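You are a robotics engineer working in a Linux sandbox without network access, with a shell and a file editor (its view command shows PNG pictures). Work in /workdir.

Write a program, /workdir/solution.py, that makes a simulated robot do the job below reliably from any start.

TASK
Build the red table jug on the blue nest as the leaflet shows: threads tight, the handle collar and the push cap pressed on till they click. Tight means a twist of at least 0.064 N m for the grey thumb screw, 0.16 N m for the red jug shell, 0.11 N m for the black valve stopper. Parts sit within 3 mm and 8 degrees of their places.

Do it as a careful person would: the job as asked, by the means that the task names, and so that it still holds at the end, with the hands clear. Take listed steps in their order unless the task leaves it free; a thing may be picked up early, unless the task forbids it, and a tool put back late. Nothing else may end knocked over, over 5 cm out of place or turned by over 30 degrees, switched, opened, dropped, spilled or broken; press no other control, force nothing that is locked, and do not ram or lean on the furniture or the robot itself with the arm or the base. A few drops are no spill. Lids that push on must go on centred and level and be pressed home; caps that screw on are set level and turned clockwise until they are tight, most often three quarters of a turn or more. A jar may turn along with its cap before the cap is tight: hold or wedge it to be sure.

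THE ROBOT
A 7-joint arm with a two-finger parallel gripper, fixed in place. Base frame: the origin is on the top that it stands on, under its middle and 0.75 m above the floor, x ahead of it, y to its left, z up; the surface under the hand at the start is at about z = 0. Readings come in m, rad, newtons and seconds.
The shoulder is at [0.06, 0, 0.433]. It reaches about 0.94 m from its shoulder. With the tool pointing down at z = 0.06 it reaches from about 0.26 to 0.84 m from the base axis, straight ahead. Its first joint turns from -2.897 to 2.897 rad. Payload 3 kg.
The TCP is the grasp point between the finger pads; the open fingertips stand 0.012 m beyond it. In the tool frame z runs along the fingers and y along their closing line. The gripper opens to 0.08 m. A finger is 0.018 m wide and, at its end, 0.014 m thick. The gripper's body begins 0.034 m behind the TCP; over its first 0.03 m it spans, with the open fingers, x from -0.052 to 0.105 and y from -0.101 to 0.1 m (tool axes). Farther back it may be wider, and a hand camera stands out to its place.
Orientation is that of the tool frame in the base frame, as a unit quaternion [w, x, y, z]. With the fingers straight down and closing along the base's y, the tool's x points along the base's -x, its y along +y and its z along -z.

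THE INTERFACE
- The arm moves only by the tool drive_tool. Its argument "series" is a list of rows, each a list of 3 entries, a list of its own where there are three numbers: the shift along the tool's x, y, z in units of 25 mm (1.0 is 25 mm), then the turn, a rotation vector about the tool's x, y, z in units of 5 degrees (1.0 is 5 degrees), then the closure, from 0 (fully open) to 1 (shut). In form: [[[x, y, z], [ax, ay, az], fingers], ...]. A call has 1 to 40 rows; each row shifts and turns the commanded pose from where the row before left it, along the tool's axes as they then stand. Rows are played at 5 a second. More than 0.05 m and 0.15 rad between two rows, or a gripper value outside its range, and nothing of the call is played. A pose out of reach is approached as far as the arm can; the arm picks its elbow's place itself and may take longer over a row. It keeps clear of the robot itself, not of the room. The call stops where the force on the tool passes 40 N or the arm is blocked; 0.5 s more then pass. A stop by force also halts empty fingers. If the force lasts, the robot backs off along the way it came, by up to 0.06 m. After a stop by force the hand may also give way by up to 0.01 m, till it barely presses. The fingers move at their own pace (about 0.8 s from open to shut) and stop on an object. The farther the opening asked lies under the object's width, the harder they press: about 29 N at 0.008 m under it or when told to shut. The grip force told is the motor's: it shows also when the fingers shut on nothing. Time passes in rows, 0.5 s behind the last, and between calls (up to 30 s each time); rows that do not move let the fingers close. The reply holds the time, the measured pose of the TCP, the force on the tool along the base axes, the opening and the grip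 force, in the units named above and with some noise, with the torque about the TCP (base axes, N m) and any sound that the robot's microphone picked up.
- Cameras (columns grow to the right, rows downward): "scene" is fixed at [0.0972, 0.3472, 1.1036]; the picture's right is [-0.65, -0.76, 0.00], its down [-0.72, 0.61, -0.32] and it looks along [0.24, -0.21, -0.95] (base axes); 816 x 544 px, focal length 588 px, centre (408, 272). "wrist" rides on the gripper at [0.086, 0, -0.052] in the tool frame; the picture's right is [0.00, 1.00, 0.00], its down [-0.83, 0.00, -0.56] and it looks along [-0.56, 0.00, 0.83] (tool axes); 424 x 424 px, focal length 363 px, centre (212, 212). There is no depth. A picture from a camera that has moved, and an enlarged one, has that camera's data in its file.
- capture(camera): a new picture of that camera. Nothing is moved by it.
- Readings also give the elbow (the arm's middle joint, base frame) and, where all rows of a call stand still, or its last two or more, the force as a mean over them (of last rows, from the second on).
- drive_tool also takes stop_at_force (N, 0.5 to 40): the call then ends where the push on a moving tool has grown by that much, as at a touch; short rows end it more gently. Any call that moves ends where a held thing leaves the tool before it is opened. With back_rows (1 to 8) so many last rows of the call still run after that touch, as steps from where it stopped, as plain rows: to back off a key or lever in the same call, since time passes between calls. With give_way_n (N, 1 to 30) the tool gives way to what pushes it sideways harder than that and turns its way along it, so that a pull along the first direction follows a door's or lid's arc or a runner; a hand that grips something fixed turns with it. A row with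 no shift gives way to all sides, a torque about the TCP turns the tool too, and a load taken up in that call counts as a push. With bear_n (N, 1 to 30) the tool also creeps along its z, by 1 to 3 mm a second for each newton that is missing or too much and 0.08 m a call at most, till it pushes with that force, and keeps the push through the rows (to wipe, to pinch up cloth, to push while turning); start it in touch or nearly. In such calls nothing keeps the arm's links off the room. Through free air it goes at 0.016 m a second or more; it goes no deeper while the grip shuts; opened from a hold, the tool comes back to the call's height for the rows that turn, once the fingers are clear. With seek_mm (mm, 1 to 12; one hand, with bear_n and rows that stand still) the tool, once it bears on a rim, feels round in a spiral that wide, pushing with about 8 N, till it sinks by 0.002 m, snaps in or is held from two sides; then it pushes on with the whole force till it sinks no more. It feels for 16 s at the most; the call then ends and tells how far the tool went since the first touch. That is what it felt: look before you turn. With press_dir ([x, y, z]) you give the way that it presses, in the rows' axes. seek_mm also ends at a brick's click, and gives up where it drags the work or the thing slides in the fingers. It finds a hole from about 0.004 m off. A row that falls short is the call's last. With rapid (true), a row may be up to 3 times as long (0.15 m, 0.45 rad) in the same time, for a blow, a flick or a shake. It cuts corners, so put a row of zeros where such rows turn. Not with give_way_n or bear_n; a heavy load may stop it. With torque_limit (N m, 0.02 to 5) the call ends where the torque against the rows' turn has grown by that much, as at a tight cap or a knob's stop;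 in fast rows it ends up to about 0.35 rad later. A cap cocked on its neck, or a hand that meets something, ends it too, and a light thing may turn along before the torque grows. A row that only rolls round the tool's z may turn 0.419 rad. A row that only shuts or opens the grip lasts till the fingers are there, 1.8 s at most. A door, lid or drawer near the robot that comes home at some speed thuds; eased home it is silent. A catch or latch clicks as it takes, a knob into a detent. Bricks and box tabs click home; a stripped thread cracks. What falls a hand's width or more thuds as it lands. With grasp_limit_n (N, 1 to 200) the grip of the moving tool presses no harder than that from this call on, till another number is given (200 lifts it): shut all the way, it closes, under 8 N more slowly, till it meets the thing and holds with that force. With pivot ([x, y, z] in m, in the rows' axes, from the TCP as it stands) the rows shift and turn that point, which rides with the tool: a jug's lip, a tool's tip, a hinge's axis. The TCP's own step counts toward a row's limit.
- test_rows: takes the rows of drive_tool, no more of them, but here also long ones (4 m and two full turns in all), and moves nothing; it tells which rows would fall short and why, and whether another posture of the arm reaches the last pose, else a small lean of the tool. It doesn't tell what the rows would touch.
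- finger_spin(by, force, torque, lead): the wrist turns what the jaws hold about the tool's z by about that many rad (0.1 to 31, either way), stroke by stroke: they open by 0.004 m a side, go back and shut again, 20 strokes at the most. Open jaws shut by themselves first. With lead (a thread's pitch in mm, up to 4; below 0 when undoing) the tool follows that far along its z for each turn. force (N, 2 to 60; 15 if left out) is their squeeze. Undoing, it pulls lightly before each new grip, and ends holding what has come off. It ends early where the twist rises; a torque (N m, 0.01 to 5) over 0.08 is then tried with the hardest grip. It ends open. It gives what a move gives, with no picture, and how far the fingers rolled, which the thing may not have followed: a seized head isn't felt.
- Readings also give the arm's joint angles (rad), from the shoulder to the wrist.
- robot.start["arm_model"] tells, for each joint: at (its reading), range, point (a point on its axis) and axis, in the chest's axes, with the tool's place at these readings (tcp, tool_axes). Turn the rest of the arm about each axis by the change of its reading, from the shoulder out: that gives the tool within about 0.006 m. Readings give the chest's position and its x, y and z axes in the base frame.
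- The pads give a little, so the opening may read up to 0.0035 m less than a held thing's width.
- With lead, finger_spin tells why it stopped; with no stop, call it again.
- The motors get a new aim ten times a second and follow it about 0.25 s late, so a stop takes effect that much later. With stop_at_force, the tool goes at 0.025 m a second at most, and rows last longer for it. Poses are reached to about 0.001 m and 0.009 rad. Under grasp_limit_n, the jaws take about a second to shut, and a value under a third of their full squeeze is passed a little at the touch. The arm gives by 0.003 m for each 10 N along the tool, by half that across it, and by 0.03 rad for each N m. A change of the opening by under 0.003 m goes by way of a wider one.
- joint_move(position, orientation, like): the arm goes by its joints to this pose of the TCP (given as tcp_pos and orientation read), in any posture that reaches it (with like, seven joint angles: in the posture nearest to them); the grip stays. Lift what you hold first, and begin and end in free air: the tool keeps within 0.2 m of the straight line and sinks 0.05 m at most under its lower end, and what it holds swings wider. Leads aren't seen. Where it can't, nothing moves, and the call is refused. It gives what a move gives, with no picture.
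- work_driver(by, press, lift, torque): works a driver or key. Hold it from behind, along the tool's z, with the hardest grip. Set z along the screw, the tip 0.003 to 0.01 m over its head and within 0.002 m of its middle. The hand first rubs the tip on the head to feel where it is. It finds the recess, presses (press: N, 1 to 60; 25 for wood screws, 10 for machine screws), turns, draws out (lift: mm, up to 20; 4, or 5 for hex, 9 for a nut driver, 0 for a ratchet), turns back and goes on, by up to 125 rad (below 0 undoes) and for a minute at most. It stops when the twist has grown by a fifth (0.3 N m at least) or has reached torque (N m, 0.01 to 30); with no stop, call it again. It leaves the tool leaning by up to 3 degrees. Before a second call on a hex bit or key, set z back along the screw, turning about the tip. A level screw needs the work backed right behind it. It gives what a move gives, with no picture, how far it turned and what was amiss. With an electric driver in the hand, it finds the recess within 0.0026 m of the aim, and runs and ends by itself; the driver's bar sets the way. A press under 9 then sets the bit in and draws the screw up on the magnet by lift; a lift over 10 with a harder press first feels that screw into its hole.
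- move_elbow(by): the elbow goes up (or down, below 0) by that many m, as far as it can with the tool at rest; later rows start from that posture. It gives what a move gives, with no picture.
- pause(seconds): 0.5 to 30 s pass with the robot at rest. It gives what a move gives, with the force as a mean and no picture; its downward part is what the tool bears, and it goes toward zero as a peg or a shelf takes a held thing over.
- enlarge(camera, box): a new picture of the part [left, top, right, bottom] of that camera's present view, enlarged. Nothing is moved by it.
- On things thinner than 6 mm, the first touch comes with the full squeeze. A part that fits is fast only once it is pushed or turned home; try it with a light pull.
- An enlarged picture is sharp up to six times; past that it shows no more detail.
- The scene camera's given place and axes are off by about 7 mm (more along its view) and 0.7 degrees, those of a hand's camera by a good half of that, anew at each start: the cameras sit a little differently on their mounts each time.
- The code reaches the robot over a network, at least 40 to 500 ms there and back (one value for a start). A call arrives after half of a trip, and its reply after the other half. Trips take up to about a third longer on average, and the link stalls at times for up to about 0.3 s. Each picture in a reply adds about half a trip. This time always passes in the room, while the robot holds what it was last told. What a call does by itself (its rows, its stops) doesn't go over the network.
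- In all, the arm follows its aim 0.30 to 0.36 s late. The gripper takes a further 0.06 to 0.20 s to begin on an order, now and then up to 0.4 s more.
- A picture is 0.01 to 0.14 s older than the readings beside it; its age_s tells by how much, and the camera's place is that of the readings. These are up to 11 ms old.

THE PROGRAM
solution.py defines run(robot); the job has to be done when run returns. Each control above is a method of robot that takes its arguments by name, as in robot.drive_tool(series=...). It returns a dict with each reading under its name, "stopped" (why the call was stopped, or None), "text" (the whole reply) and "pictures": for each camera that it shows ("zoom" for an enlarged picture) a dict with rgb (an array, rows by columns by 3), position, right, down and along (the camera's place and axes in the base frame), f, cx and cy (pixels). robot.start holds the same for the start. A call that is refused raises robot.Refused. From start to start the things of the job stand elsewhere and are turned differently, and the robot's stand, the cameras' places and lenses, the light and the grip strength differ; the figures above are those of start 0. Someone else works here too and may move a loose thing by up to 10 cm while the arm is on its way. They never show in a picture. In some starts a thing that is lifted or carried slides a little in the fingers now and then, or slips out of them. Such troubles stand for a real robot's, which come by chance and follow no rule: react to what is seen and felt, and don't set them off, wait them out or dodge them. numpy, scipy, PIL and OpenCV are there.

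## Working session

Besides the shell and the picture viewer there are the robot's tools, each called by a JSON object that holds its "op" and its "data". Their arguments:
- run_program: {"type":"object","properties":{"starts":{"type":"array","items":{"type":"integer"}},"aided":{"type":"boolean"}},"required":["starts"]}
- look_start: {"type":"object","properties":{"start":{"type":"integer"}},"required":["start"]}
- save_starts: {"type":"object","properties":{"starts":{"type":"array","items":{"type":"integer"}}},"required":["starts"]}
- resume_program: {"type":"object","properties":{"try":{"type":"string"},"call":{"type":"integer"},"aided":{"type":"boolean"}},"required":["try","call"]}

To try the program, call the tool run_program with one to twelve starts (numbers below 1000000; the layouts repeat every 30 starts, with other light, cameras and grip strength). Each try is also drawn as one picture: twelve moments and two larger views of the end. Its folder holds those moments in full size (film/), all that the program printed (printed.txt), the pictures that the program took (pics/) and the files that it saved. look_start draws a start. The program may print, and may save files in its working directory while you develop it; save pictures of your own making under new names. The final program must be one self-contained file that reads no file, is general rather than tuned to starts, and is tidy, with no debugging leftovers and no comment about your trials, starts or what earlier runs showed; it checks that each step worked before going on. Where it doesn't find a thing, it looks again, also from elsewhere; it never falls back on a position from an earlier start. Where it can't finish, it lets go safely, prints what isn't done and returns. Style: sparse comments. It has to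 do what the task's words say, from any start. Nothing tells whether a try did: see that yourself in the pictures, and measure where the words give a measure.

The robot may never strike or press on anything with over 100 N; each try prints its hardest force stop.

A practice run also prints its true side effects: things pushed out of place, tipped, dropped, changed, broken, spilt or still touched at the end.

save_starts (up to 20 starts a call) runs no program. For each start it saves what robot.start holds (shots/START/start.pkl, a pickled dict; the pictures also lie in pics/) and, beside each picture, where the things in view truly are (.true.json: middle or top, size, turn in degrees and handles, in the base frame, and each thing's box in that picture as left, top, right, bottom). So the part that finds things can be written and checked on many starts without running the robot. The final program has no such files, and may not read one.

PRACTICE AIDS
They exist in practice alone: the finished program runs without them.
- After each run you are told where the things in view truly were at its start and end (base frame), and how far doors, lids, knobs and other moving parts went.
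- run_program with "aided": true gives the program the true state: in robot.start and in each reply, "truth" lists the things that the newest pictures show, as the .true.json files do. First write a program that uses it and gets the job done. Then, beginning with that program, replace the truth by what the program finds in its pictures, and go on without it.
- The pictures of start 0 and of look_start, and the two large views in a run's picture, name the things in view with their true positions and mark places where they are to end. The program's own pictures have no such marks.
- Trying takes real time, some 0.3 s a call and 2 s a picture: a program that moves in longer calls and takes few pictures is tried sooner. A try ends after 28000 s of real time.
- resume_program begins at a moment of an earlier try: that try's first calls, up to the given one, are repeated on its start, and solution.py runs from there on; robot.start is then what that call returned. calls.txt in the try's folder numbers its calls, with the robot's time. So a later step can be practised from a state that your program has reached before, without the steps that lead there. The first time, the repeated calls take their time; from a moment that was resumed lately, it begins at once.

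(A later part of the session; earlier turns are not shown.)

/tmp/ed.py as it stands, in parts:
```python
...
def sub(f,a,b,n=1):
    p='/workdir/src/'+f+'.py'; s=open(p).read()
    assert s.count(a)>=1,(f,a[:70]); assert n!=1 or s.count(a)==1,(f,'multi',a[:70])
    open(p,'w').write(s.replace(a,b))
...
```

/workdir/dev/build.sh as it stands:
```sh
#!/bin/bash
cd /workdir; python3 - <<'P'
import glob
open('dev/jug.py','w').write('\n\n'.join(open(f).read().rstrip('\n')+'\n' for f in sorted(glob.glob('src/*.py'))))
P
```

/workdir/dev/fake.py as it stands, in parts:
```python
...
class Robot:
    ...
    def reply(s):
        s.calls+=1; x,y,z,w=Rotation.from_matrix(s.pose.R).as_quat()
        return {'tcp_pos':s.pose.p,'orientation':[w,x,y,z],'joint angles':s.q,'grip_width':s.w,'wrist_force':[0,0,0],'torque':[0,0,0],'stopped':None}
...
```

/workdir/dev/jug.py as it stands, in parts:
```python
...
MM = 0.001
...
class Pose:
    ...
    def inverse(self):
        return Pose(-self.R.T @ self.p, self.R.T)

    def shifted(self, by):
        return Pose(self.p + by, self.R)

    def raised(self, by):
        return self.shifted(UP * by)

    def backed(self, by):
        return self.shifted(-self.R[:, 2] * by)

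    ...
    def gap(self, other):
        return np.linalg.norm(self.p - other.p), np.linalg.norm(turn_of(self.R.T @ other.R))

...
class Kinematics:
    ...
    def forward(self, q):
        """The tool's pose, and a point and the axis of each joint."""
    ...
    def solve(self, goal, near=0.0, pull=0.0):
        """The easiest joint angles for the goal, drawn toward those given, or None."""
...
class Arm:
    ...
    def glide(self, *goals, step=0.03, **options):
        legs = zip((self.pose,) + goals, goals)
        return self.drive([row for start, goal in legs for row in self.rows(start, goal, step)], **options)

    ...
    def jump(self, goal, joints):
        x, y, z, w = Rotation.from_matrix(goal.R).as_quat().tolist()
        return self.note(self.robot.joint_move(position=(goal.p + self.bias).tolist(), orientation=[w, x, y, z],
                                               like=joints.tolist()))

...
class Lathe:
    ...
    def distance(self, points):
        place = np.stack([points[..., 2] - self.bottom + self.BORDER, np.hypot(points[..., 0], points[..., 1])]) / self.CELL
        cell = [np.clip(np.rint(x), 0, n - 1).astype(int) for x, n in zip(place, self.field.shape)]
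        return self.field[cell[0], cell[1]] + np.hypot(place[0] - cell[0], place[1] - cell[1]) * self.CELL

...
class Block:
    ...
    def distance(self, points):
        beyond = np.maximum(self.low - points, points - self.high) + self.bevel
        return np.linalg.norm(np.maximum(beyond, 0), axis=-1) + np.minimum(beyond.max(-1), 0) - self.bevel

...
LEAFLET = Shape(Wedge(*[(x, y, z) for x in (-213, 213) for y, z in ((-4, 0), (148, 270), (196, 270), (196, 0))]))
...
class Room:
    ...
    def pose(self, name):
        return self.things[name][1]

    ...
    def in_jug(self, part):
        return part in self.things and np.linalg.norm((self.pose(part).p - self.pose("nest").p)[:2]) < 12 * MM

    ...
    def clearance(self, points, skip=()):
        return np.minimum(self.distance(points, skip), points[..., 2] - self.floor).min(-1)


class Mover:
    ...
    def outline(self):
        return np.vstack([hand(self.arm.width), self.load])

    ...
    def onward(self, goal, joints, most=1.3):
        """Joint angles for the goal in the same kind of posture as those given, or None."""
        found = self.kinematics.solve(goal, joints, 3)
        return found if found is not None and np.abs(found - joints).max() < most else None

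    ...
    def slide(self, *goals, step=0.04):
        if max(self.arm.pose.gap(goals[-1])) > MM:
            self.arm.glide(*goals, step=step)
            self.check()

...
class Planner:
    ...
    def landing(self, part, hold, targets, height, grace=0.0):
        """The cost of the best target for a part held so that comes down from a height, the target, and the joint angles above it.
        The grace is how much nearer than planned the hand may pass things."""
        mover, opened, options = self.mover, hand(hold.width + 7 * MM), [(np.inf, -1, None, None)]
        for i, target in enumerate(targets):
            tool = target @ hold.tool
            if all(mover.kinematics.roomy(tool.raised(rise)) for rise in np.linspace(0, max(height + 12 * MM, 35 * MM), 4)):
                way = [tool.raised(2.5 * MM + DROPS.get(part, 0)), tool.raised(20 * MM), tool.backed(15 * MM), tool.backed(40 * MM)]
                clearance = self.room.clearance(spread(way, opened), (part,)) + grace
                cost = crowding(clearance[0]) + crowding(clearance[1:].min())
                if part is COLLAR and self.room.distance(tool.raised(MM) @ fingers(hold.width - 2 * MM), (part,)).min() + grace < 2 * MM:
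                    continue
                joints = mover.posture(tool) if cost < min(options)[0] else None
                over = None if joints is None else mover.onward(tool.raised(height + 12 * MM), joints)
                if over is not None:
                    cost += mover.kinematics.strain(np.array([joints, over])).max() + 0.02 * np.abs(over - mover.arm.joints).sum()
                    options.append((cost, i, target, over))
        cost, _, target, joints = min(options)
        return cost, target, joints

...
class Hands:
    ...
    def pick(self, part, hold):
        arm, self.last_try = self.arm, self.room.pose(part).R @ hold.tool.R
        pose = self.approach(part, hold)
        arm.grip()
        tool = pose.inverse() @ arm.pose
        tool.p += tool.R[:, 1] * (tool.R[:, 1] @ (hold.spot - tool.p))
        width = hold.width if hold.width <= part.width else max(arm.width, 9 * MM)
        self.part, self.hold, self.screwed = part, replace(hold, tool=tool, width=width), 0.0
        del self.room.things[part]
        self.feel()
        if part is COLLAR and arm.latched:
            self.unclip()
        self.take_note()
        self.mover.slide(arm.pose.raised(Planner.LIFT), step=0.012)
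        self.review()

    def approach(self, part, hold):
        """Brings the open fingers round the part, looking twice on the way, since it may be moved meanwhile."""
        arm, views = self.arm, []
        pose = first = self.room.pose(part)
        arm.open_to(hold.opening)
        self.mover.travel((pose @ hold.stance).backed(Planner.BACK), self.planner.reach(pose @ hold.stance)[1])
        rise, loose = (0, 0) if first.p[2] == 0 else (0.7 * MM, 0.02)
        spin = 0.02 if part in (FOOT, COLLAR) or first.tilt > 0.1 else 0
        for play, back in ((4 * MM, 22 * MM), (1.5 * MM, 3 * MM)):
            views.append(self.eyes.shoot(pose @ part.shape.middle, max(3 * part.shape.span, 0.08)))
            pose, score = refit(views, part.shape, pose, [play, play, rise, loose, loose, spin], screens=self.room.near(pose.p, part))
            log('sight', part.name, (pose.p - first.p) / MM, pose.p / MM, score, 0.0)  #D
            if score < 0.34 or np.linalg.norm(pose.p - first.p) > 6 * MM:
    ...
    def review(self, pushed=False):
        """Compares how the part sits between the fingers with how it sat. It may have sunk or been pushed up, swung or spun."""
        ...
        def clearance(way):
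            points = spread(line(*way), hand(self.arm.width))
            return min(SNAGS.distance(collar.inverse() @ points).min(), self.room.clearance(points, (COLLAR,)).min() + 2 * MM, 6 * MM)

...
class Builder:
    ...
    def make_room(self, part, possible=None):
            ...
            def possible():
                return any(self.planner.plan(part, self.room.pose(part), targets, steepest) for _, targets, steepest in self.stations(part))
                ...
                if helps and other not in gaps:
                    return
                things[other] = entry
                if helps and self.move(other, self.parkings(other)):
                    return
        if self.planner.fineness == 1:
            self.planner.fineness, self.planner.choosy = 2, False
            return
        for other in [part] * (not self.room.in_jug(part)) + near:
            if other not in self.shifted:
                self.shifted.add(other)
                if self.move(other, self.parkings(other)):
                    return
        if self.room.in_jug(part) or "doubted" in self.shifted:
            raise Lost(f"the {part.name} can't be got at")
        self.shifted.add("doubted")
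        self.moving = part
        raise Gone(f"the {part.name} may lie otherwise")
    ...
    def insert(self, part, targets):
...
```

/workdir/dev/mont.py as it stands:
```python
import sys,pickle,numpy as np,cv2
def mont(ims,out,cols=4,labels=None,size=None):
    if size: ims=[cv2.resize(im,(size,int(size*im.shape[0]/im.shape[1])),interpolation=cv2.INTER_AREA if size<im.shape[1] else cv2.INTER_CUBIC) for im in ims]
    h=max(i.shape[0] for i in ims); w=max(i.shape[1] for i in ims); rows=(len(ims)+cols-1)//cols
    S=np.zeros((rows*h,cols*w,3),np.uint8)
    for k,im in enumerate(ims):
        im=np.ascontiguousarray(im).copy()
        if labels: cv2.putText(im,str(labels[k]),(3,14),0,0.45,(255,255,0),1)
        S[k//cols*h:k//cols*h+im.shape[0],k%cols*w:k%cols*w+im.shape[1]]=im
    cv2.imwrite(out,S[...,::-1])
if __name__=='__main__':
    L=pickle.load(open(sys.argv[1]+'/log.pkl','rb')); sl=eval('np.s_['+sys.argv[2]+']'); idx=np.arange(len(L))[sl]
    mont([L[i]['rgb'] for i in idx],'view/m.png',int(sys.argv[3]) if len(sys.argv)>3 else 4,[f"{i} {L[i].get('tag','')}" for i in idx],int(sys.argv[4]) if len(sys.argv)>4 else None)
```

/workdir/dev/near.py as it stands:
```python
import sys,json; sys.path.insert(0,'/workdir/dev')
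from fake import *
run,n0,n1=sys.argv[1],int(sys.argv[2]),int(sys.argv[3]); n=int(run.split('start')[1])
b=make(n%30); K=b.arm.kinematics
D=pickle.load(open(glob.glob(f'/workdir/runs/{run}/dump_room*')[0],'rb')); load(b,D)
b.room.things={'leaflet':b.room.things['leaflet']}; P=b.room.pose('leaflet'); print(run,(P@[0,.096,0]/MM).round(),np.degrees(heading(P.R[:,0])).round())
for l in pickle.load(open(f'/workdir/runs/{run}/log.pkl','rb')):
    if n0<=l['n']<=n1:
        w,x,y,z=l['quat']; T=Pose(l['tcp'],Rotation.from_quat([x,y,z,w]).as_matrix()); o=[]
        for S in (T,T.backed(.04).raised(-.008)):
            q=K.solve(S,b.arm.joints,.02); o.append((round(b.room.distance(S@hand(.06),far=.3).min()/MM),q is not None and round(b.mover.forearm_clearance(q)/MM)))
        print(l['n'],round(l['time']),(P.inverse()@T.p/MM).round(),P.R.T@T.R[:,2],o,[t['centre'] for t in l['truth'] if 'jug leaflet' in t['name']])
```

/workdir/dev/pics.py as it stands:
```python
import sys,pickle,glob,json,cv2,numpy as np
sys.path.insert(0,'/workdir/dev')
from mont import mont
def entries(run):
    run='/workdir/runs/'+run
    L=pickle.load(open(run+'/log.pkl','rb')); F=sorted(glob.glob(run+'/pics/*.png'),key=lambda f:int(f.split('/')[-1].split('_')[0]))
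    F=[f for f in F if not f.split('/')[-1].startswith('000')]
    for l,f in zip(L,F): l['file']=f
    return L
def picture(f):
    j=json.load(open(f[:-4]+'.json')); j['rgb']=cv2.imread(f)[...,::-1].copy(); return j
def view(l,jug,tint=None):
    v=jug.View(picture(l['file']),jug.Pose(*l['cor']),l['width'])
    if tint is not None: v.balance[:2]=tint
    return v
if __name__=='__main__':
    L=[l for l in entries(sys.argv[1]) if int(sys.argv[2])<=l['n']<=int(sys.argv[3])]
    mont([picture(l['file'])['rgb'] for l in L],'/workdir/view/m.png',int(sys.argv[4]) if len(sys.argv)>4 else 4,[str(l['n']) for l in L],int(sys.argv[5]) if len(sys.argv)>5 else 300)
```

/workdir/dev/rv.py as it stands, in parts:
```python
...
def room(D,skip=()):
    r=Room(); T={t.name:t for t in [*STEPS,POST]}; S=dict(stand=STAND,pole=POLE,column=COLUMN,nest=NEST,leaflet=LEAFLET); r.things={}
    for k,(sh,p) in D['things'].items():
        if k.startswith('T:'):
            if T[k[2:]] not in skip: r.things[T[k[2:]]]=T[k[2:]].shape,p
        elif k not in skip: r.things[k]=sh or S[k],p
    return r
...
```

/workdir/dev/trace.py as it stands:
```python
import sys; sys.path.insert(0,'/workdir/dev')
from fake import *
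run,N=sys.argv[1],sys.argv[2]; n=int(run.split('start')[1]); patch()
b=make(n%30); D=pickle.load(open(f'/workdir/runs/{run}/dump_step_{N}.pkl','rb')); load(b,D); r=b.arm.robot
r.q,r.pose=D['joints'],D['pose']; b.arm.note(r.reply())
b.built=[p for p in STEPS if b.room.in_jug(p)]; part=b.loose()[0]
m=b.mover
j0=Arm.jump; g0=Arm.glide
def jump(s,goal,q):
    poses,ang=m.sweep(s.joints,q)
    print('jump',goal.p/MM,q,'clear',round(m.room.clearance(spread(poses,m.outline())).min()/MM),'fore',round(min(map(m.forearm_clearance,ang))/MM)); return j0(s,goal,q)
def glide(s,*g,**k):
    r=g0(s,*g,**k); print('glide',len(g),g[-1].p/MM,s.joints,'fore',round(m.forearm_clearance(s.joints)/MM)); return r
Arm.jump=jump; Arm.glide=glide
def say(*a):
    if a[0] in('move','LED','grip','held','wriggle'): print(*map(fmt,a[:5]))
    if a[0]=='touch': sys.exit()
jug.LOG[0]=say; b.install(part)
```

View /workdir/runs/052_start255/film.png

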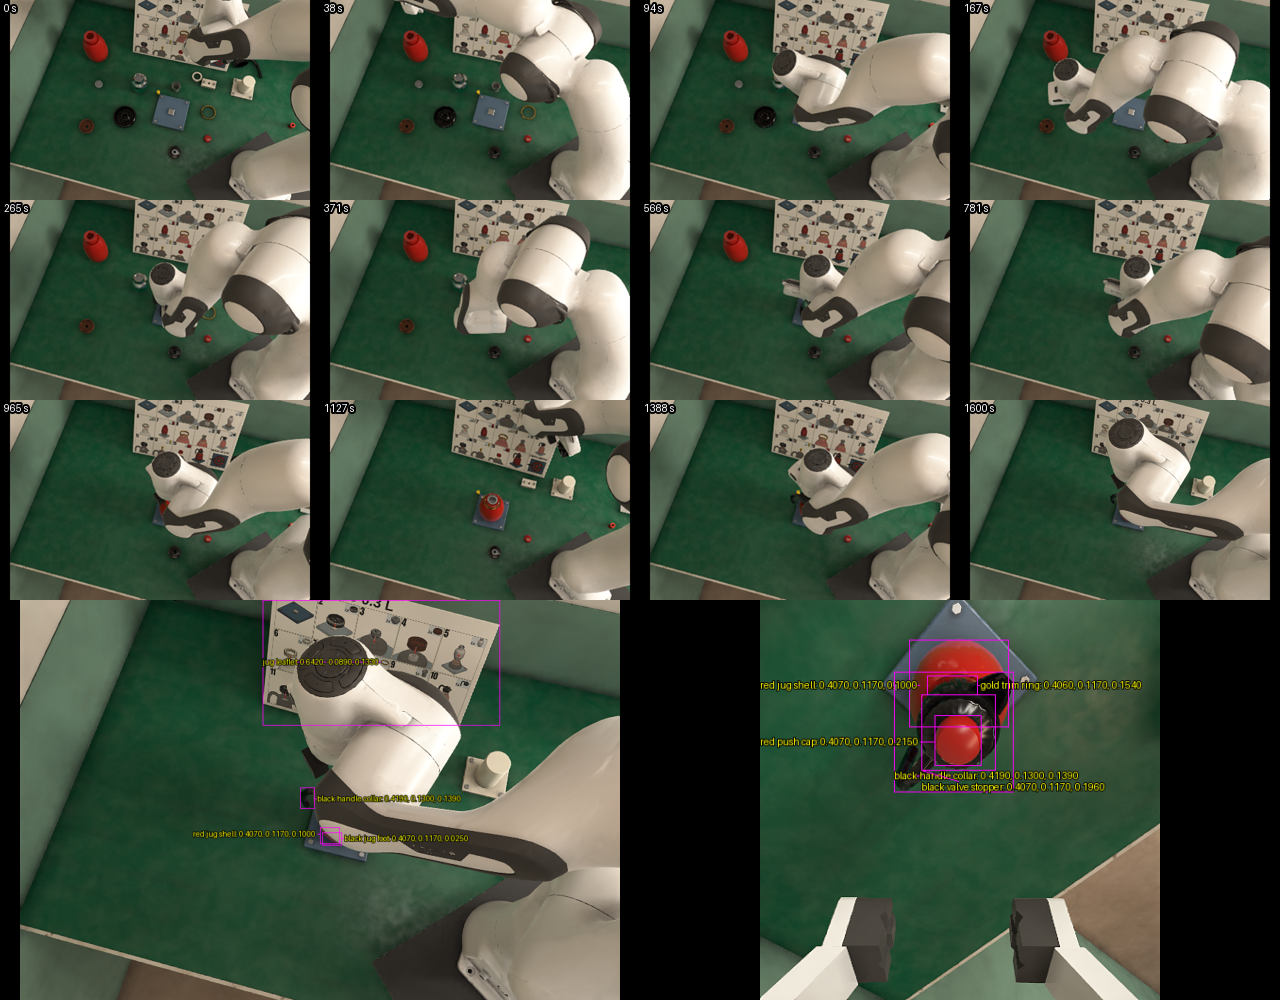

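```bash
cd /workdir; python3 dev/near.py 052_start255 700 737 | cut -c1-170; ls runs/052_start255/dump* runs/052_start253/dump* runs/052_start243/dump*; sed -n '698,716p' runs/052_start255/calls.txt
```

```text
052_start255 [ 655. -101.    0.] -134.0
706 1055 [301.  77.  20.] [-0.1   0.04 -0.99] [(40, 39), (44, 41)] [[0.655, -0.1, 0.133]]
708 1057 [301.  77.  43.] [-0.1   0.04 -0.99] [(40, 38), (44, 43)] [[0.655, -0.1, 0.133]]
713 1065 [490.  60.  43.] [-0.06  0.08 -1.  ] [(211, 50), (213, 50)] []
723 1080 [484.  77. 236.] [ 0.14  0.14 -0.98] [(167, 50), (161, 50)] []
726 1084 [465.  45. 241.] [ 0.34 -0.08 -0.94] [(153, 50), (146, 50)] []
729 1088 [450. -34. 224.] [-0. -0. -1.] [(136, 50), (147, 50)] []
732 1091 [444.  46. 241.] [-0.34 -0.04 -0.94] [(143, 50), (157, 50)] []
736 1106 [437.  48.  87.] [ 0.04 -0.   -1.  ] [(116, 50), (114, 50)] [[0.642, -0.089, 0.133]]
runs/052_start243/dump_room_85.pkl
runs/052_start243/dump_route_947.pkl
runs/052_start243/dump_step_130.pkl
runs/052_start243/dump_step_222.pkl
runs/052_start243/dump_step_256.pkl
runs/052_start243/dump_step_296.pkl
runs/052_start243/dump_step_381.pkl
runs/052_start243/dump_step_525.pkl
runs/052_start243/dump_step_569.pkl
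runs/052_start243/dump_step_607.pkl
runs/052_start243/dump_step_711.pkl
runs/052_start243/dump_step_839.pkl
runs/052_start243/dump_step_85.pkl
runs/052_start243/dump_step_923.pkl
runs/052_start253/dump_room_88.pkl
runs/052_start253/dump_step_136.pkl
runs/052_start253/dump_step_233.pkl
runs/052_start253/dump_step_271.pkl
runs/052_start253/dump_step_309.pkl
runs/052_start253/dump_step_348.pkl
runs/052_start253/dump_step_486.pkl
runs/052_start253/dump_step_535.pkl
runs/052_start253/dump_step_573.pkl
runs/052_start253/dump_step_676.pkl
runs/052_start253/dump_step_791.pkl
runs/052_start253/dump_step_858.pkl
runs/052_start253/dump_step_88.pkl
runs/052_start255/dump_room_82.pkl
runs/052_start255/dump_step_1015.pkl
runs/052_start255/dump_step_131.pkl
runs/052_start255/dump_step_247.pkl
runs/052_start255/dump_step_340.pkl
runs/052_start255/dump_step_386.pkl
runs/052_start255/dump_step_431.pkl
runs/052_start255/dump_step_598.pkl
runs/052_start255/dump_step_646.pkl
runs/052_start255/dump_step_684.pkl
runs/052_start255/dump_step_82.pkl
runs/052_start255/dump_step_833.pkl
runs/052_start255/dump_step_978.pkl
698 1047.5 s drive_tool
699 1047.6 s capture
700 1049.7 s drive_tool
701 1050.7 s drive_tool
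702 1051.7 s drive_tool
703 1052.8 s drive_tool
704 1053.8 s drive_tool
705 1055.4 s drive_tool
706 1055.6 s capture
707 1057.1 s drive_tool
708 1057.3 s capture
709 1060.3 s drive_tool
710 1061.7 s joint_move
711 1063.1 s joint_move
712 1064.6 s drive_tool
713 1064.8 s capture
714 1067.1 s drive_tool
715 1068.1 s drive_tool
716 1070.5 s drive_tool
```

```bash
cd /workdir; cat dev/spy.py; cat dev/wrapper.py; cat dev/again.py; python3 dev/trace.py 052_start255 684 2>&1 | cut -c1-170 | head -60
```

```text
import sys,pickle,time,traceback,os,resource
sys.path.insert(0,'/workdir/dev')
import numpy as np
np.set_printoptions(precision=2,suppress=True,linewidth=200)
def fmt(x):
    if isinstance(x,(float,np.floating)): return f'{x:.2f}'
    if isinstance(x,(list,tuple)): return '['+' '.join(fmt(y) for y in x)+']'
    return str(x)
class Spy:
    """Logs calls, stops and (when aided) the truth about the part in hand; the program itself never sees any of it."""
    def __init__(s,robot,jug):
        s.r=robot; s.log=[]; s.t0=time.time(); s.last=robot.start; s.n=0; s.f=open('log.txt','w',buffering=1); s.b=None; s.jug=jug; s.events=[]; s.limit=3200; s.nd=0; s.most=9
        jug.LOG[0]=s.say
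    def dump(s,tag,*extra):
        if tag=='route':
            if s.b.moving is None or 'aim' in [f.name for f in traceback.extract_stack()]: return
            s.nd+=1
            if s.nd>6: return
        b=s.b; T={(k if isinstance(k,str) else 'T:'+k.name):(v[0] if k in('walls','clutter','tall','camera') else None,v[1]) for k,v in b.room.things.items()}
        pickle.dump(dict(things=T,floor=b.room.floor,pose=b.arm.pose,joints=b.arm.joints,width=b.arm.width,load=b.mover.load,nest=b.survey.nest,low=b.survey.low,high=b.survey.high,extra=extra,tint=b.eyes.tint),open(f'dump_{tag}_{s.n}.pkl','wb'))
    def say(s,*a):
        if a[0]=='DUMP': return s.dump(*a[1:])
        line=' '.join(fmt(x) for x in a); s.f.write(f"{s.last['time']:.0f} #{s.n} {line}\n")
        if a[0] in('TROUBLE','TROUBLE again','SLID','REFUSED') or (a[0]=='HEARD' and a[1]!='snap'): s.events.append(f"{s.last['time']:.0f}:{line.replace('TROUBLE ','')[:48]}")
    def __getattr__(s,n):
        v=getattr(s.r,n)
        if n in('capture','enlarge'):
            def f(**k):
                r=v(**k); s.n+=1; T=r.pop('truth',None); p=s.b and s.b.moving
                s.log.append(dict(n=s.n,cam=k['camera'],kind=n,truth=T,time=s.last['time'],width=s.last['grip_width'],tcp=s.last['tcp_pos'],quat=s.last['orientation'],part=p and p.name,cor=s.b and (s.b.eyes.correction.p,s.b.eyes.correction.R)))
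                for t in T or ():
                    if p and t['name'].endswith(p.name): s.say('   true',np.array(t['centre'])*1000,t['yaw'],t['tilt'],np.array(t['foot_top_z'])*1000,'tcp',np.array(s.last['tcp_pos'])*1000)
                return r
            return f
        if n in('drive_tool','joint_move','pause'):
            def f(**k):
                try: s.last=v(**k)
                except s.r.Refused as e: s.n+=1; s.say('REFUSED',n,e,s.last['joint angles'],k if n=='joint_move' else ''); raise
                s.n+=1; r=s.last; r.pop('truth',None)
                if r['time']>s.limit or sum('SLID' not in e and 'HEARD' not in e for e in s.events)>s.most: raise RuntimeError('dev limit')
                if r['stopped']: s.say('   stop',r['stopped'][:110],r['wrist_force'])
                if r.get('heard'): s.say('HEARD',r['heard'])
                for key in r:
                    if 'short' in key or 'fell' in key: s.say('   ',key,r[key])
                if 'short' in r['text']: s.say('   short',[l for l in r['text'].split('\n') if 'short' in l][0][:200])
                return r
            return f
        return v
def go(robot,jug,body=None):
    s=Spy(robot,jug); init=jug.Builder.__init__
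    def hook(self,r): init(self,r); s.b=self
    jug.Builder.__init__=hook
    try: (body or jug.run)(s)
    except Exception: s.say(traceback.format_exc()); print(traceback.format_exc()[-500:])
    finally:
        pickle.dump(s.log,open('log.pkl','wb'))
        print(f"sim {s.last['time']:.0f} real {time.time()-s.t0:.0f} cpu {time.process_time():.0f} mem {resource.getrusage(0).ru_maxrss//1000}",s.events[:6])
import sys; sys.path.insert(0,'/workdir/dev')
import spy, jug
def run(robot): spy.go(robot,jug)
"""Resumes a try at the start of a step: restores the Builder from that try's dumps and log."""
import sys,pickle,glob,re; sys.path.insert(0,'/workdir/dev')
import numpy as np, jug, spy
from jug import *
T={t.name:t for t in [*STEPS,POST]}; S=dict(stand=STAND,pole=POLE,column=COLUMN,nest=NEST,leaflet=LEAFLET)
def nums(s): return np.array([float(x) for x in re.findall(r'-?\d+\.?\d*',s)])
def where(run,name):
    """last moving call before the step"""
    n,t=[(int(l.split()[1][1:]),float(l.split()[0])) for l in open(f'/workdir/runs/{run}/log.txt') if '=====' in l and l.strip().endswith(name)][0]
    C=[l.split() for l in open(f'/workdir/runs/{run}/calls.txt') if l[0].isdigit()]
    c=[c for c in C if float(c[1])<=t+.51 and c[3] in('drive_tool','joint_move','pause')][-1]
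    return n,int(c[0]),float(c[1])
def restore(b,run,name):
    n,_,_=where(run,name); d=f'/workdir/runs/{run}'; f=glob.glob(f'{d}/dump_step_{n}.pkl')
    D=pickle.load(open((f or glob.glob(d+'/dump_room*'))[0],'rb')); b.room.things={}
    for k,(sh,p) in D['things'].items():
        if k.startswith('T:'): b.room.things[T[k[2:]]]=T[k[2:]].shape,p
        else: b.room.things[k]=sh or S[k],p
    b.survey.nest,b.survey.low,b.survey.high,b.eyes.tint=D['nest'],D['low'],D['high'],D['tint']
    L=[l for l in pickle.load(open(d+'/log.pkl','rb')) if l['n']<=n]; b.eyes.correction=Pose(*L[-1]['cor'])
    lines=[l for l in open(d+'/log.txt') if l[0].isdigit() and int(l.split()[1][1:])<=n]
    b.arm.bias=nums([l for l in lines if ' cal ' in l][-1].split('[')[-1])*MM
    b.built=list(itertools.takewhile(lambda p:not p.name.endswith(name),STEPS))
    if not f:
        for p in b.built:
            v=[l for l in lines if ' inspect '+p.name in l][-1].split('['); foot,top=nums(v[1])[:3]*MM,nums(v[2])[:3]*MM
            axis=unit(top-foot); b.room.put(p,Pose(foot,turn(np.cross(UP,axis))@b.survey.nest.R))
        for p in b.loose():
            if any(' move '+p.name in l for l in lines):
                t=[t for l in L for t in l['truth'] or () if t['name'].endswith(p.name)][-1]; b.room.things.pop(p,None); b.last_seen[p]=np.array(t['centre'])
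def go(robot,cases,body=None):
    run,first,last=min(cases,key=lambda c:abs(where(c[0],c[1])[2]-robot.start['time']))
    def f(s):
        s.start=pickle.load(open(f"/workdir/shots/{run.split('start')[1]}/start.pkl",'rb')); s.start.pop('truth',None); s.limit+=1000
        b=Builder(s); restore(b,run,first); b.arm.rest(); print(run)
        if body: return body(b,s)
        for part in b.loose():
            log('=====',part.name); b.install(part); b.built.append(part)
            if part.name.endswith(last): break
    spy.go(robot,jug,f)
if __name__=='__main__':
    for r in sys.argv[2:]: print(r,where(r,sys.argv[1]))
move handle collar park slant 0.06
jump [ 411.49 -292.73  244.81] [-0.84  0.07  0.14  2.55  0.09  0.5  -1.57] clear 18 fore 50
glide 2 [ 430.71 -308.72   69.81] [-0.79  0.62  0.08  2.37  0.04  0.14 -1.55] fore 33
glide 1 [ 432.03 -307.91   41.85] [-0.78  0.71  0.08  2.33  0.04  0.09 -1.55] fore 31
glide 1 [ 432.93 -307.35   22.88] [-0.78  0.77  0.07  2.3   0.04  0.07 -1.55] fore 30
glide 1 [ 433.07 -307.26   19.89] [-0.78  0.77  0.07  2.29  0.04  0.06 -1.55] fore 30
grip handle collar [-0. -0.  0.] 0.60 11.40
glide 1 [ 433.07 -307.26   41.89] [-0.78  0.71  0.08  2.33  0.04  0.09 -1.55] fore 30
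held handle collar [ 0. -0.  0.] 0.00 0.60
glide 1 [ 413.77 -291.37   96.89] [-0.8   0.51  0.1   2.48  0.05  0.14 -1.55] fore 32
jump [ 364.67 -362.27   96.79] [-1.    0.53  0.11  2.44  0.07  0.15 -1.54] clear 16 fore 32
jump [ 301.19 -424.63   96.86] [-1.19  0.55  0.12  2.4   0.09  0.15 -1.52] clear 22 fore 50
jump [ 291.02 -432.75   96.89] [-1.22  0.55  0.13  2.39  0.1   0.16 -1.52] clear 27 fore 50
glide 2 [ 291.02 -432.75   43.05] [-1.21  0.72  0.11  2.32  0.09  0.06 -1.53] fore 50
held handle collar [0. 0. 0.] 0.00 0.60
glide 1 [ 291.02 -432.75   31.05] [-1.21  0.75  0.11  2.3   0.09  0.05 -1.53] fore 50
glide 1 [ 291.02 -432.75   21.05] [-1.21  0.78  0.11  2.28  0.09  0.03 -1.54] fore 50
glide 1 [ 287.78 -432.54   55.9 ] [-1.22  0.68  0.12  2.34  0.09  0.08 -1.54] fore 50
glide 1 [ 287.78 -432.54  110.9 ] [-1.23  0.51  0.13  2.41  0.1   0.18 -1.53] fore 50
jump [ 307.62 -438.1   232.16] [-1.07  0.18  0.    2.5  -0.31  0.3  -2.37] clear 17 fore 50
jump [ 298.19 -402.03  236.06] [-0.85  0.14 -0.12  2.47 -0.6   0.62 -1.05] clear 25 fore 50
jump [ 250.07 -336.73  219.73] [-1.06 -0.02  0.    2.77  0.    0.39 -0.25] clear 33 fore 50
jump [ 312.68 -388.3   236.06] [-0.99  0.17 -0.08  2.4   0.48  0.78  0.76] clear 34 fore 50
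move handle collar rest_on_neck slant 0.03
jump [ 320.89 -383.61   88.46] [-0.93  0.54 -0.04  2.44 -0.08  0.15 -0.1 ] clear 29 fore 50
glide 1 [ 320.2  -384.3    60.48] [-0.93  0.63 -0.05  2.41 -0.08  0.1  -0.1 ] fore 50
glide 1 [ 319.73 -384.77   41.49] [-0.93  0.69 -0.05  2.38 -0.07  0.07 -0.1 ] fore 50
glide 1 [ 319.65 -384.85   38.49] [-0.93  0.7  -0.05  2.37 -0.07  0.06 -0.1 ] fore 50
grip handle collar [0. 0. 0.] 0.60 59.00
glide 1 [ 319.65 -384.85   60.49] [-0.93  0.63 -0.05  2.41 -0.08  0.1  -0.11] fore 50
held handle collar [0. 0. 0.] 0.00 0.60
glide 1 [ 319.65 -384.85  295.49] [-0.97 -0.03  0.    2.51 -0.06  0.66 -0.14] fore 50
jump [ 377.72 -306.3   270.13] [-0.76  0.05  0.03  2.44 -0.14  0.87 -0.59] clear 40 fore 46
jump [ 411.18 -225.98  253.76] [-0.56  0.13  0.06  2.37 -0.23  1.07 -1.05] clear 23 fore 45
jump [ 426.38 -150.77  246.66] [-0.35  0.22  0.08  2.3  -0.31  1.27 -1.5 ] clear 21 fore 50
jump [430.63 -82.33 248.34] [-0.14  0.3   0.11  2.23 -0.39  1.47 -1.96] clear 40 fore 50
jump [429.19 -18.23 257.68] [ 0.07  0.38  0.14  2.16 -0.48  1.67 -2.41] clear 37 fore 50
jump [423.62  46.01 273.08] [ 0.27  0.47  0.17  2.09 -0.56  1.87 -2.87] clear 18 fore 50
jump [411.44 114.34 292.67] [ 0.48  0.55  0.2   2.03 -0.65  2.07 -3.33] clear 23 fore 50
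jump [408.85 124.57 295.49] [ 0.51  0.56  0.2   2.02 -0.66  2.1  -3.39] clear 34 fore 50
glide 2 [408.85 124.57 208.  ] [ 0.75  0.76 -0.07  1.95 -0.57  1.92 -3.41] fore 50
held handle collar [ 0.  0. -0.] 0.00 0.60
glide 1 [408.85 124.57 196.  ] [ 0.71  0.78 -0.03  1.94 -0.58  1.92 -3.38] fore 50
glide 1 [408.85 124.57 171.  ] [ 0.77  0.85 -0.09  1.91 -0.55  1.87 -3.4 ] fore 50
```

```bash
cd /workdir; python3 dev/pics.py 052_start255 690 737 4 320; python3 dev/near.py 052_start255 640 708 | cut -c1-170; ls view | head -3
```

```text
052_start255 [ 655. -101.    0.] -134.0
643 961 [  23. -240.  228.] [-0.09  0.06 -0.99] [(252, 50), (269, False)] [[0.655, -0.1, 0.133]]
646 966 [   9. -241.  229.] [ 0.07  0.08 -0.99] [(265, 50), (283, 50)] [[0.655, -0.1, 0.133]]
650 974 [  14. -129.  100.] [-0. -0. -1.] [(100, 50), (116, 50)] [[0.655, -0.1, 0.133]]
652 976 [  11. -129.   71.] [ 0.  0. -1.] [(87, 50), (102, 50)] [[0.655, -0.1, 0.133]]
659 985 [  12. -129.   49.] [-0. -0. -1.] [(75, 50), (91, 50)] [[0.655, -0.1, 0.133]]
661 986 [  14. -129.   72.] [-0. -0. -1.] [(86, 50), (102, 50)] [[0.655, -0.1, 0.133]]
666 993 [  13. -234.  237.] [-0. -0. -1.] [(259, 50), (275, 50)] [[0.655, -0.1, 0.133]]
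681 1017 [  19. -241.  251.] [-0.06  0.08 -1.  ] [(281, 50), (299, 50)] [[0.655, -0.1, 0.133]]
684 1022 [   6. -238.  251.] [ 0.09  0.05 -0.99] [(259, 50), (276, 50)] [[0.655, -0.1, 0.133]]
687 1028 [  21. -384.  389.] [ 0.  0. -1.] [(300, 50), (300, 50)] []
690 1033 [  52. -236.  423.] [ 0.34 -0.02 -0.94] [(300, 50), (300, 50)] []
693 1037 [  86. -103.  389.] [-0. -0. -1.] [(212, 50), (227, 50)] [[0.655, -0.1, 0.133]]
697 1045 [303.  76.  68.] [-0.05  0.01 -1.  ] [(40, 31), (42, 33)] [[0.655, -0.1, 0.133]]
699 1048 [303.  77.  43.] [-0.09  0.04 -0.99] [(41, 39), (45, 43)] [[0.655, -0.1, 0.133]]
706 1055 [301.  77.  20.] [-0.1   0.04 -0.99] [(40, 39), (44, 41)] [[0.655, -0.1, 0.133]]
708 1057 [301.  77.  43.] [-0.1   0.04 -0.99] [(40, 38), (44, 43)] [[0.655, -0.1, 0.133]]
leaf.png
leafA.png
leafB.png
```

View /workdir/view/m.png

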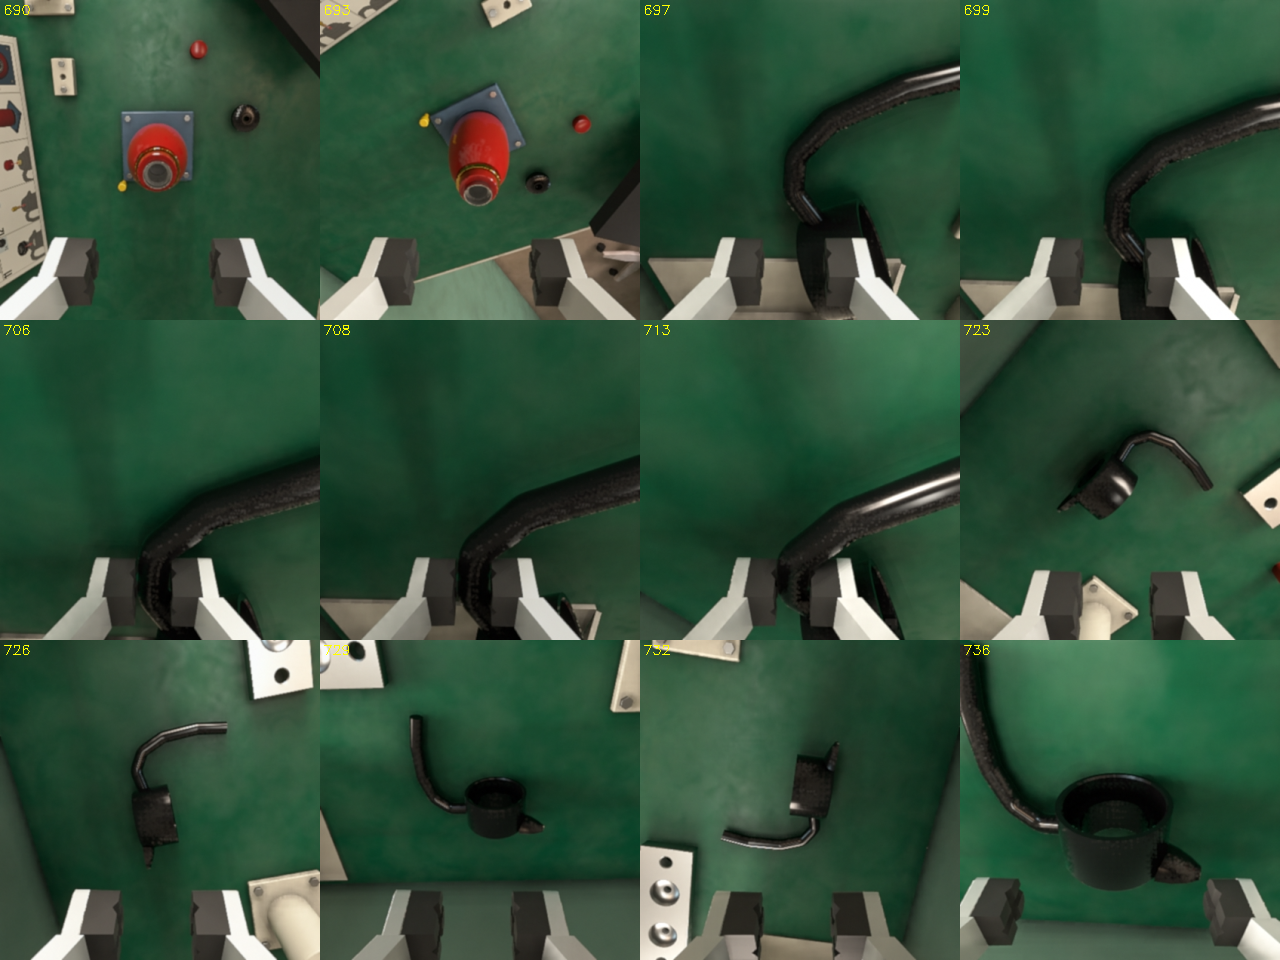

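```bash
cd /workdir; cat dev/ed.py; cat > /tmp/e1.py <<'E'
import sys; sys.path.insert(0,'/workdir/dev')
from ed import *
sub('i_grasp','''                    options.append((cost, i, target, over))
''','''                    options.append((cost + (mover.onward(way[-1], joints) is None), i, target, over))
''')
sub('k_build','''        for other in [part] * (not self.room.in_jug(part)) + near:
''','''        entries = {other: things.pop(other) for other in near}
        crowded = bool(near and possible())
        things.update(entries)
        for other in [part] * (not self.room.in_jug(part)) + near * crowded:
''')
sub('j_hands','''        self.mover.slide(arm.pose.raised(Planner.LIFT), step=0.012)
        self.review()
''','''        self.mover.slide(arm.pose.raised(Planner.LIFT), step=0.012)
        self.draw_out()
        self.review()

    def draw_out(self):
        """Draws a part that reaches under the leaflet out to the side."""
        leaflet = self.room.pose("leaflet")
        skin = leaflet.inverse() @ self.carried @ self.part.shape.skin
        under = skin[LEAFLET.distance(skin) < 0, 0]
        if len(under):
            way = np.sign(under[0]) * (LEAFLET.high[0] + 5 * MM - np.abs(under).min())
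            goal = self.arm.pose.shifted(way * leaflet.R[:, 0])
            if abs(way) < 0.06 and self.room.clearance(goal @ self.mover.outline()) > 2 * MM:
                self.mover.slide(goal, step=0.012)
''')
E
python3 /tmp/e1.py; grep -n '"leaflet"' src/*.py; bash dev/build.sh; python3 dev/trace.py 052_start255 684 2>&1 | cut -c1-170 | head -14;  python3 dev/trace.py 052_start253 573 2>&1 | cut -c1-170 | tail -7
```

```text
import sys
def sub(f,a,b,n=1):
    p='/workdir/src/'+f+'.py'; s=open(p).read()
    assert s.count(a)>=1,(f,a[:70]); assert n!=1 or s.count(a)==1,(f,'multi',a[:70])
    open(p,'w').write(s.replace(a,b))
def func(f,start,end,new):
    """replace from the line starting with `start` up to (not including) the line starting with `end` (or EOF)"""
    p='/workdir/src/'+f+'.py'; s=open(p).read(); i=s.index(start); j=len(s) if end is None else s.index(end,i+1)
    open(p,'w').write(s[:i]+new+s[j:])
src/h_survey.py:12:                if isinstance(name, Thing) or name in ("stand", "nest", "leaflet"):
src/h_survey.py:142:        things.pop("leaflet", None)
src/h_survey.py:149:        things["leaflet"] = LEAFLET, refit(self.views, SHEET, leaflet.pose, [10 * MM, 8 * MM, 0, 0, 0, 0.03])[0]
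src/j_hands.py:40:        leaflet = self.room.pose("leaflet")
move handle collar park slant 0.06
jump [ 411.49 -292.73  244.81] [-0.84  0.07  0.14  2.55  0.09  0.5  -1.57] clear 18 fore 50
glide 2 [ 430.71 -308.72   69.81] [-0.79  0.62  0.08  2.37  0.04  0.14 -1.55] fore 33
glide 1 [ 432.03 -307.91   41.85] [-0.78  0.71  0.08  2.33  0.04  0.09 -1.55] fore 31
glide 1 [ 432.93 -307.35   22.88] [-0.78  0.77  0.07  2.3   0.04  0.07 -1.55] fore 30
glide 1 [ 433.07 -307.26   19.89] [-0.78  0.77  0.07  2.29  0.04  0.06 -1.55] fore 30
grip handle collar [-0. -0.  0.] 0.60 11.40
glide 1 [ 433.07 -307.26   41.89] [-0.78  0.71  0.08  2.33  0.04  0.09 -1.55] fore 30
glide 1 [ 423.91 -316.86   41.89] [-0.81  0.71  0.08  2.33  0.03  0.09 -1.57] fore 42
held handle collar [-0. -0.  0.] 0.00 0.60
glide 1 [ 405.05 -300.45   96.89] [-0.83  0.51  0.1   2.48  0.04  0.14 -1.57] fore 45
jump [ 350.84 -375.96   96.79] [-1.04  0.53  0.11  2.43  0.07  0.15 -1.55] clear 23 fore 45
jump [ 291.02 -432.75   96.89] [-1.22  0.55  0.13  2.39  0.1   0.16 -1.52] clear 23 fore 50
glide 2 [ 291.02 -432.75   43.05] [-1.21  0.72  0.11  2.32  0.09  0.06 -1.53] fore 50
jump [276.46 393.86 313.64] [ 1.02  0.6   0.28  1.69 -0.47  2.08 -2.8 ] clear 40 fore 50
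jump [234.93 448.64 319.96] [ 1.2   0.79  0.32  1.48 -0.69  2.32 -3.26] clear 40 fore 50
jump [201.44 477.23 323.76] [ 1.3   0.9   0.35  1.36 -0.82  2.45 -3.52] clear 40 fore 50
glide 2 [201.44 477.23 207.  ] [ 1.39  1.12  0.22  1.25 -0.75  2.32 -3.48] fore 50
held handle collar [0. 0. 0.] 0.00 0.60
glide 1 [201.44 477.23 195.  ] [ 1.36  1.15  0.27  1.22 -0.78  2.33 -3.46] fore 50
glide 1 [201.44 477.23 170.  ] [ 1.41  1.21  0.21  1.18 -0.75  2.29 -3.47] fore 50
```

```bash
cd /workdir/dev; sed -e "s/if a\[0\]=='touch': sys.exit()/if a[0]=='inspect': sys.exit()/" trace.py > trace2.py; python3 trace2.py 052_start253 573 2>&1 | cut -c1-170 | tail -9; grep -h "short" ../runs/0[345]*/log.txt | cut -c1-200 | head -20; sed -n 573,620p ../runs/052_start253/calls.txt | tr '\n' ';'
```

```text
jump [234.93 448.64 319.96] [ 1.2   0.79  0.32  1.48 -0.69  2.32 -3.26] clear 40 fore 50
jump [201.44 477.23 323.76] [ 1.3   0.9   0.35  1.36 -0.82  2.45 -3.52] clear 40 fore 50
glide 2 [201.44 477.23 207.  ] [ 1.39  1.12  0.22  1.25 -0.75  2.32 -3.48] fore 50
held handle collar [0. 0. 0.] 0.00 0.60
glide 1 [201.44 477.23 195.  ] [ 1.36  1.15  0.27  1.22 -0.78  2.33 -3.46] fore 50
glide 1 [201.44 477.23 170.  ] [ 1.41  1.21  0.21  1.18 -0.75  2.29 -3.47] fore 50
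glide 2 [183.8  513.13 162.  ] [ 1.45  1.41  0.28  0.82 -0.87  2.44 -3.57] fore 50
jump [199.89 461.03 300.01] [1.27 0.04 0.   2.37 0.04 0.83 0.25] clear 18 fore 50
jump [214.61 465.79 300.01] [ 1.27  0.03  0.    2.41 -0.15  0.72 -1.4 ] clear 40 fore 50
993 #616    short out of reach, approached as far as the arm can: row 3 (row 3: the arm is stretched; short by 0.008 m and 0.0 rad)
1044 #656    short out of reach, approached as far as the arm can: row 3 (row 3: the arm is stretched; short by 0.008 m and 0.0 rad)
1046 #657    short out of reach, approached as far as the arm can: row 1 (row 1: the arm is stretched; short by 0.031 m and 0.105 rad)
1404 #894    short out of reach, approached as far as the arm can: row 1 (row 1: the arm is stretched; short by 0.005 m and 0.0 rad)
844 #577    short out of reach, approached as far as the arm can: row 4 (row 4: the arm is stretched; short by 0.01 m and 0.0 rad)
2161 #1418    short out of reach, approached as far as the arm can: row 4 (row 4: the arm would meet the robot's body; short by 0.012 m and 0.0 rad)
2193 #1432    short out of reach, approached as far as the arm can: row 4 (row 4: the arm would meet the robot's body; short by 0.011 m and 0.0 rad)
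2193 #1432 TROUBLE NoWay the arm fell short
2196 #1434    short out of reach, approached as far as the arm can: row 1 (row 1: the arm would meet the robot's body; short by 0.012 m and 0.0 rad)
1078 #613    short out of reach, approached as far as the arm can: row 3 (row 3: the arm is stretched; short by 0.014 m and 0.0 rad)
1111 #615    short out of reach, approached as far as the arm can: row 1 (row 1: the arm is stretched; short by 0.013 m and 0.0 rad)
1106 #808    short out of reach, approached as far as the arm can: row 4 (row 4: the arm is stretched; short by 0.014 m and 0.0 rad)
573 983.6 s enlarge;574 986.2 s joint_move;575 987.4 s drive_tool;576 987.8 s capture;577 991.1 s joint_move;578 992.3 s drive_tool;579 992.6 s capture;580 995.8 s joint_move;581 997.1 s drive_tool;582 997.4 s capture;583 1005.5 s drive_tool;584 1012.6 s joint_move;585 1014.1 s drive_tool;586 1014.4 s capture;587 1017.0 s drive_tool;588 1017.3 s capture;589 1019.5 s drive_tool;590 1020.8 s drive_tool;591 1022.0 s drive_tool;592 1023.3 s drive_tool;593 1024.5 s drive_tool;594 1027.0 s drive_tool;595 1027.4 s capture;596 1029.1 s drive_tool;597 1029.4 s capture;598 1043.2 s drive_tool;599 1045.0 s joint_move;600 1046.8 s joint_move;601 1048.5 s joint_move;602 1050.2 s joint_move;603 1052.0 s joint_move;604 1053.7 s joint_move;605 1059.7 s drive_tool;606 1060.0 s capture;607 1061.9 s drive_tool;608 1063.1 s drive_tool;609 1070.5 s drive_tool;610 1072.3 s drive_tool;611 1075.0 s drive_tool;612 1076.4 s drive_tool;613 1078.2 s drive_tool;614 1109.5 s pause;615 1110.9 s drive_tool;616 1113.2 s pause;617 1115.2 s drive_tool;618 1119.2 s joint_move;619 1120.5 s drive_tool;620 1120.8 s capture;
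```

```bash
cd /workdir; cat > solution.py <<'E'
import sys; sys.path.insert(0,'/workdir/dev')
import numpy as np, jug
from jug import *
np.set_printoptions(precision=2,suppress=True,linewidth=200)
def run(robot):
    arm=Arm(robot); K=arm.kinematics
    def go(q):
        q=np.array(q)
        for s in np.linspace(arm.joints,q,6)[1:]: arm.jump(K.forward(s)[0],s)
        print('at',arm.pose.p/MM,arm.joints)
    for d7 in (0,.5):
        a=np.array([1.41,1.21-.35,0.21,1.18,-0.75,2.29,-3.47+d7])
        go(a)
        goal=arm.pose.raised(-.008).backed(.04)
        r=arm.glide(goal,step=.015); print('glide',arm.pose.gap(goal),arm.joints,[l for l in r['text'].split('\n') if 'short' in l])
        r=arm.glide(goal,step=.015); print('glide',arm.pose.gap(goal),arm.joints)
        for back in (0,.004,.008,.012):
            g=goal.backed(back); q=K.solve(g,arm.joints,3); print(back,q)
            if q is not None:
                try: arm.jump(g,q); print('  jump',arm.pose.gap(g),arm.joints,arm.reply['time'])
                except robot.Refused as e: print('  refused',e)
E
```

```text
(no output)
```

{"op": "run_program", "data": {"starts": [253], "aided": true}}

```text
start 253: the program ran to its end; ended at 36 s after 22 calls; force stops 0; side effects: none; picture: runs/053_start253/film.png
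truly, at the start (base frame, m): black jug foot middle [0.246, 0.599, 0.013], turned 110.0 degrees; brown rubber cushion middle [0.041, 0.598, 0.01], turned -97.0 degrees; wide glass liner middle [0.383, 0.595, 0.056], turned 5.0 degrees; white neck gasket middle [0.073, 0.36, 0.006], turned -178.0 degrees; gold trim ring middle [0.308, 0.265, 0.005], turned -135.0 degrees; steel tea strainer middle [0.262, 0.348, 0.023], turned 34.0 degrees; yellow valve pin middle [0.214, 0.399, 0.015], turned 46.0 degrees; grey thumb screw middle [0.371, 0.731, 0.013], turned 148.0 degrees; red jug shell middle [0.156, 0.744, 0.072], turned -113.0 degrees; black handle collar middle [0.381, 0.107, 0.024], turned 104.0 degrees; black valve stopper middle [0.029, 0.466, 0.014], turned 29.0 degrees; red push cap middle [0.323, 0.438, 0.009], turned -79.0 degrees; jug leaflet middle [0.545, 0.483, 0.133], turned -89.0 degrees; red buffer middle [0.27, -0.015, 0.011], turned -90.0 degrees; red buffer middle [0.195, -0.015, 0.011], turned -90.0 degrees
truly, at the end (base frame, m): black jug foot middle [0.246, 0.599, 0.013], turned 110.0 degrees; brown rubber cushion middle [0.041, 0.598, 0.01], turned -97.0 degrees; wide glass liner middle [0.383, 0.595, 0.056], turned 5.0 degrees; white neck gasket middle [0.073, 0.36, 0.006], turned -178.0 degrees; red jug shell middle [0.156, 0.744, 0.072], turned -113.0 degrees; black handle collar middle [0.381, 0.107, 0.024], turned 104.0 degrees; black valve stopper middle [0.029, 0.466, 0.014], turned 29.0 degrees
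at [206.8 537.2 352.7] [ 1.39  0.86  0.24  1.18 -0.76  2.3  -3.46]
glide (np.float64(0.0017655656663347647), np.float64(0.0023365001761337747)) [ 1.48  1.04  0.21  0.87 -0.82  2.41 -3.55] []
glide (np.float64(0.0006950844385748258), np.float64(0.0016789532816295525)) [ 1.48  1.04  0.21  0.85 -0.82  2.42 -3.56]
0 [ 1.48  1.04  0.21  0.86 -0.82  2.42 -3.56]
  jump (np.float64(0.0006793836036484064), np.float64(0.0016789532816295525)) [ 1.48  1.04  0.21  0.85 -0.82  2.42 -3.56] 15.6
0.004 [ 1.45  1.07  0.29  0.81 -0.88  2.45 -3.56]
  jump (np.float64(0.00029525189655543385), np.float64(0.0016789532816295525)) [ 1.45  1.07  0.29  0.81 -0.89  2.45 -3.56] 17.0
0.008 [ 1.42  1.12  0.4   0.74 -0.98  2.5  -3.56]
  jump (np.float64(3.592294775907234e-05), np.float64(0.001935181440779456)) [ 1.42  1.12  0.4   0.74 -0.99  2.5  -3.56] 18.4
0.012 [ 1.37  1.2   0.63  0.66 -1.19  2.58 -3.56]
  jump (np.float64(0.0002679079230207423), np.float64(0.0017552935197288444)) [ 1.38  1.19  0.58  0.66 -1.16  2.57 -3.56] 20.0
at [207.2 537.5 352.5] [ 1.39  0.86  0.24  1.18 -0.76  2.29 -2.97]
glide (np.float64(0.0009913945541196573), np.float64(0.007109087981673695)) [ 1.48  1.03  0.21  0.87 -0.82  2.41 -3.06] []
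glide (np.float64(0.0006027639093662112), np.float64(0.005989922262108611)) [ 1.48  1.03  0.21  0.87 -0.82  2.41 -3.06]
0 [ 1.48  1.04  0.2   0.87 -0.82  2.41 -3.07]
  jump (np.float64(0.0006703284773648173), np.float64(0.005656039476869346)) [ 1.48  1.03  0.21  0.87 -0.82  2.41 -3.06] 31.2
0.004 [ 1.54  1.05  0.08  0.83 -0.75  2.4  -3.12]
  jump (np.float64(0.00047201057155695213), np.float64(0.005989922262108611)) [ 1.54  1.05  0.1   0.83 -0.76  2.4  -3.11] 32.6
0.008 [ 1.59  1.07 -0.01  0.79 -0.71  2.39 -3.16]
  jump (np.float64(0.0005612265514281853), np.float64(0.005989922262108611)) [ 1.58  1.07  0.01  0.78 -0.72  2.4  -3.15] 34.0
0.012 [ 1.62  1.1  -0.08  0.74 -0.68  2.4  -3.19]
  jump (np.float64(0.0006954477223387915), np.float64(0.005656039476869346)) [ 1.59  1.1   0.    0.73 -0.73  2.42 -3.17] 35.4
```

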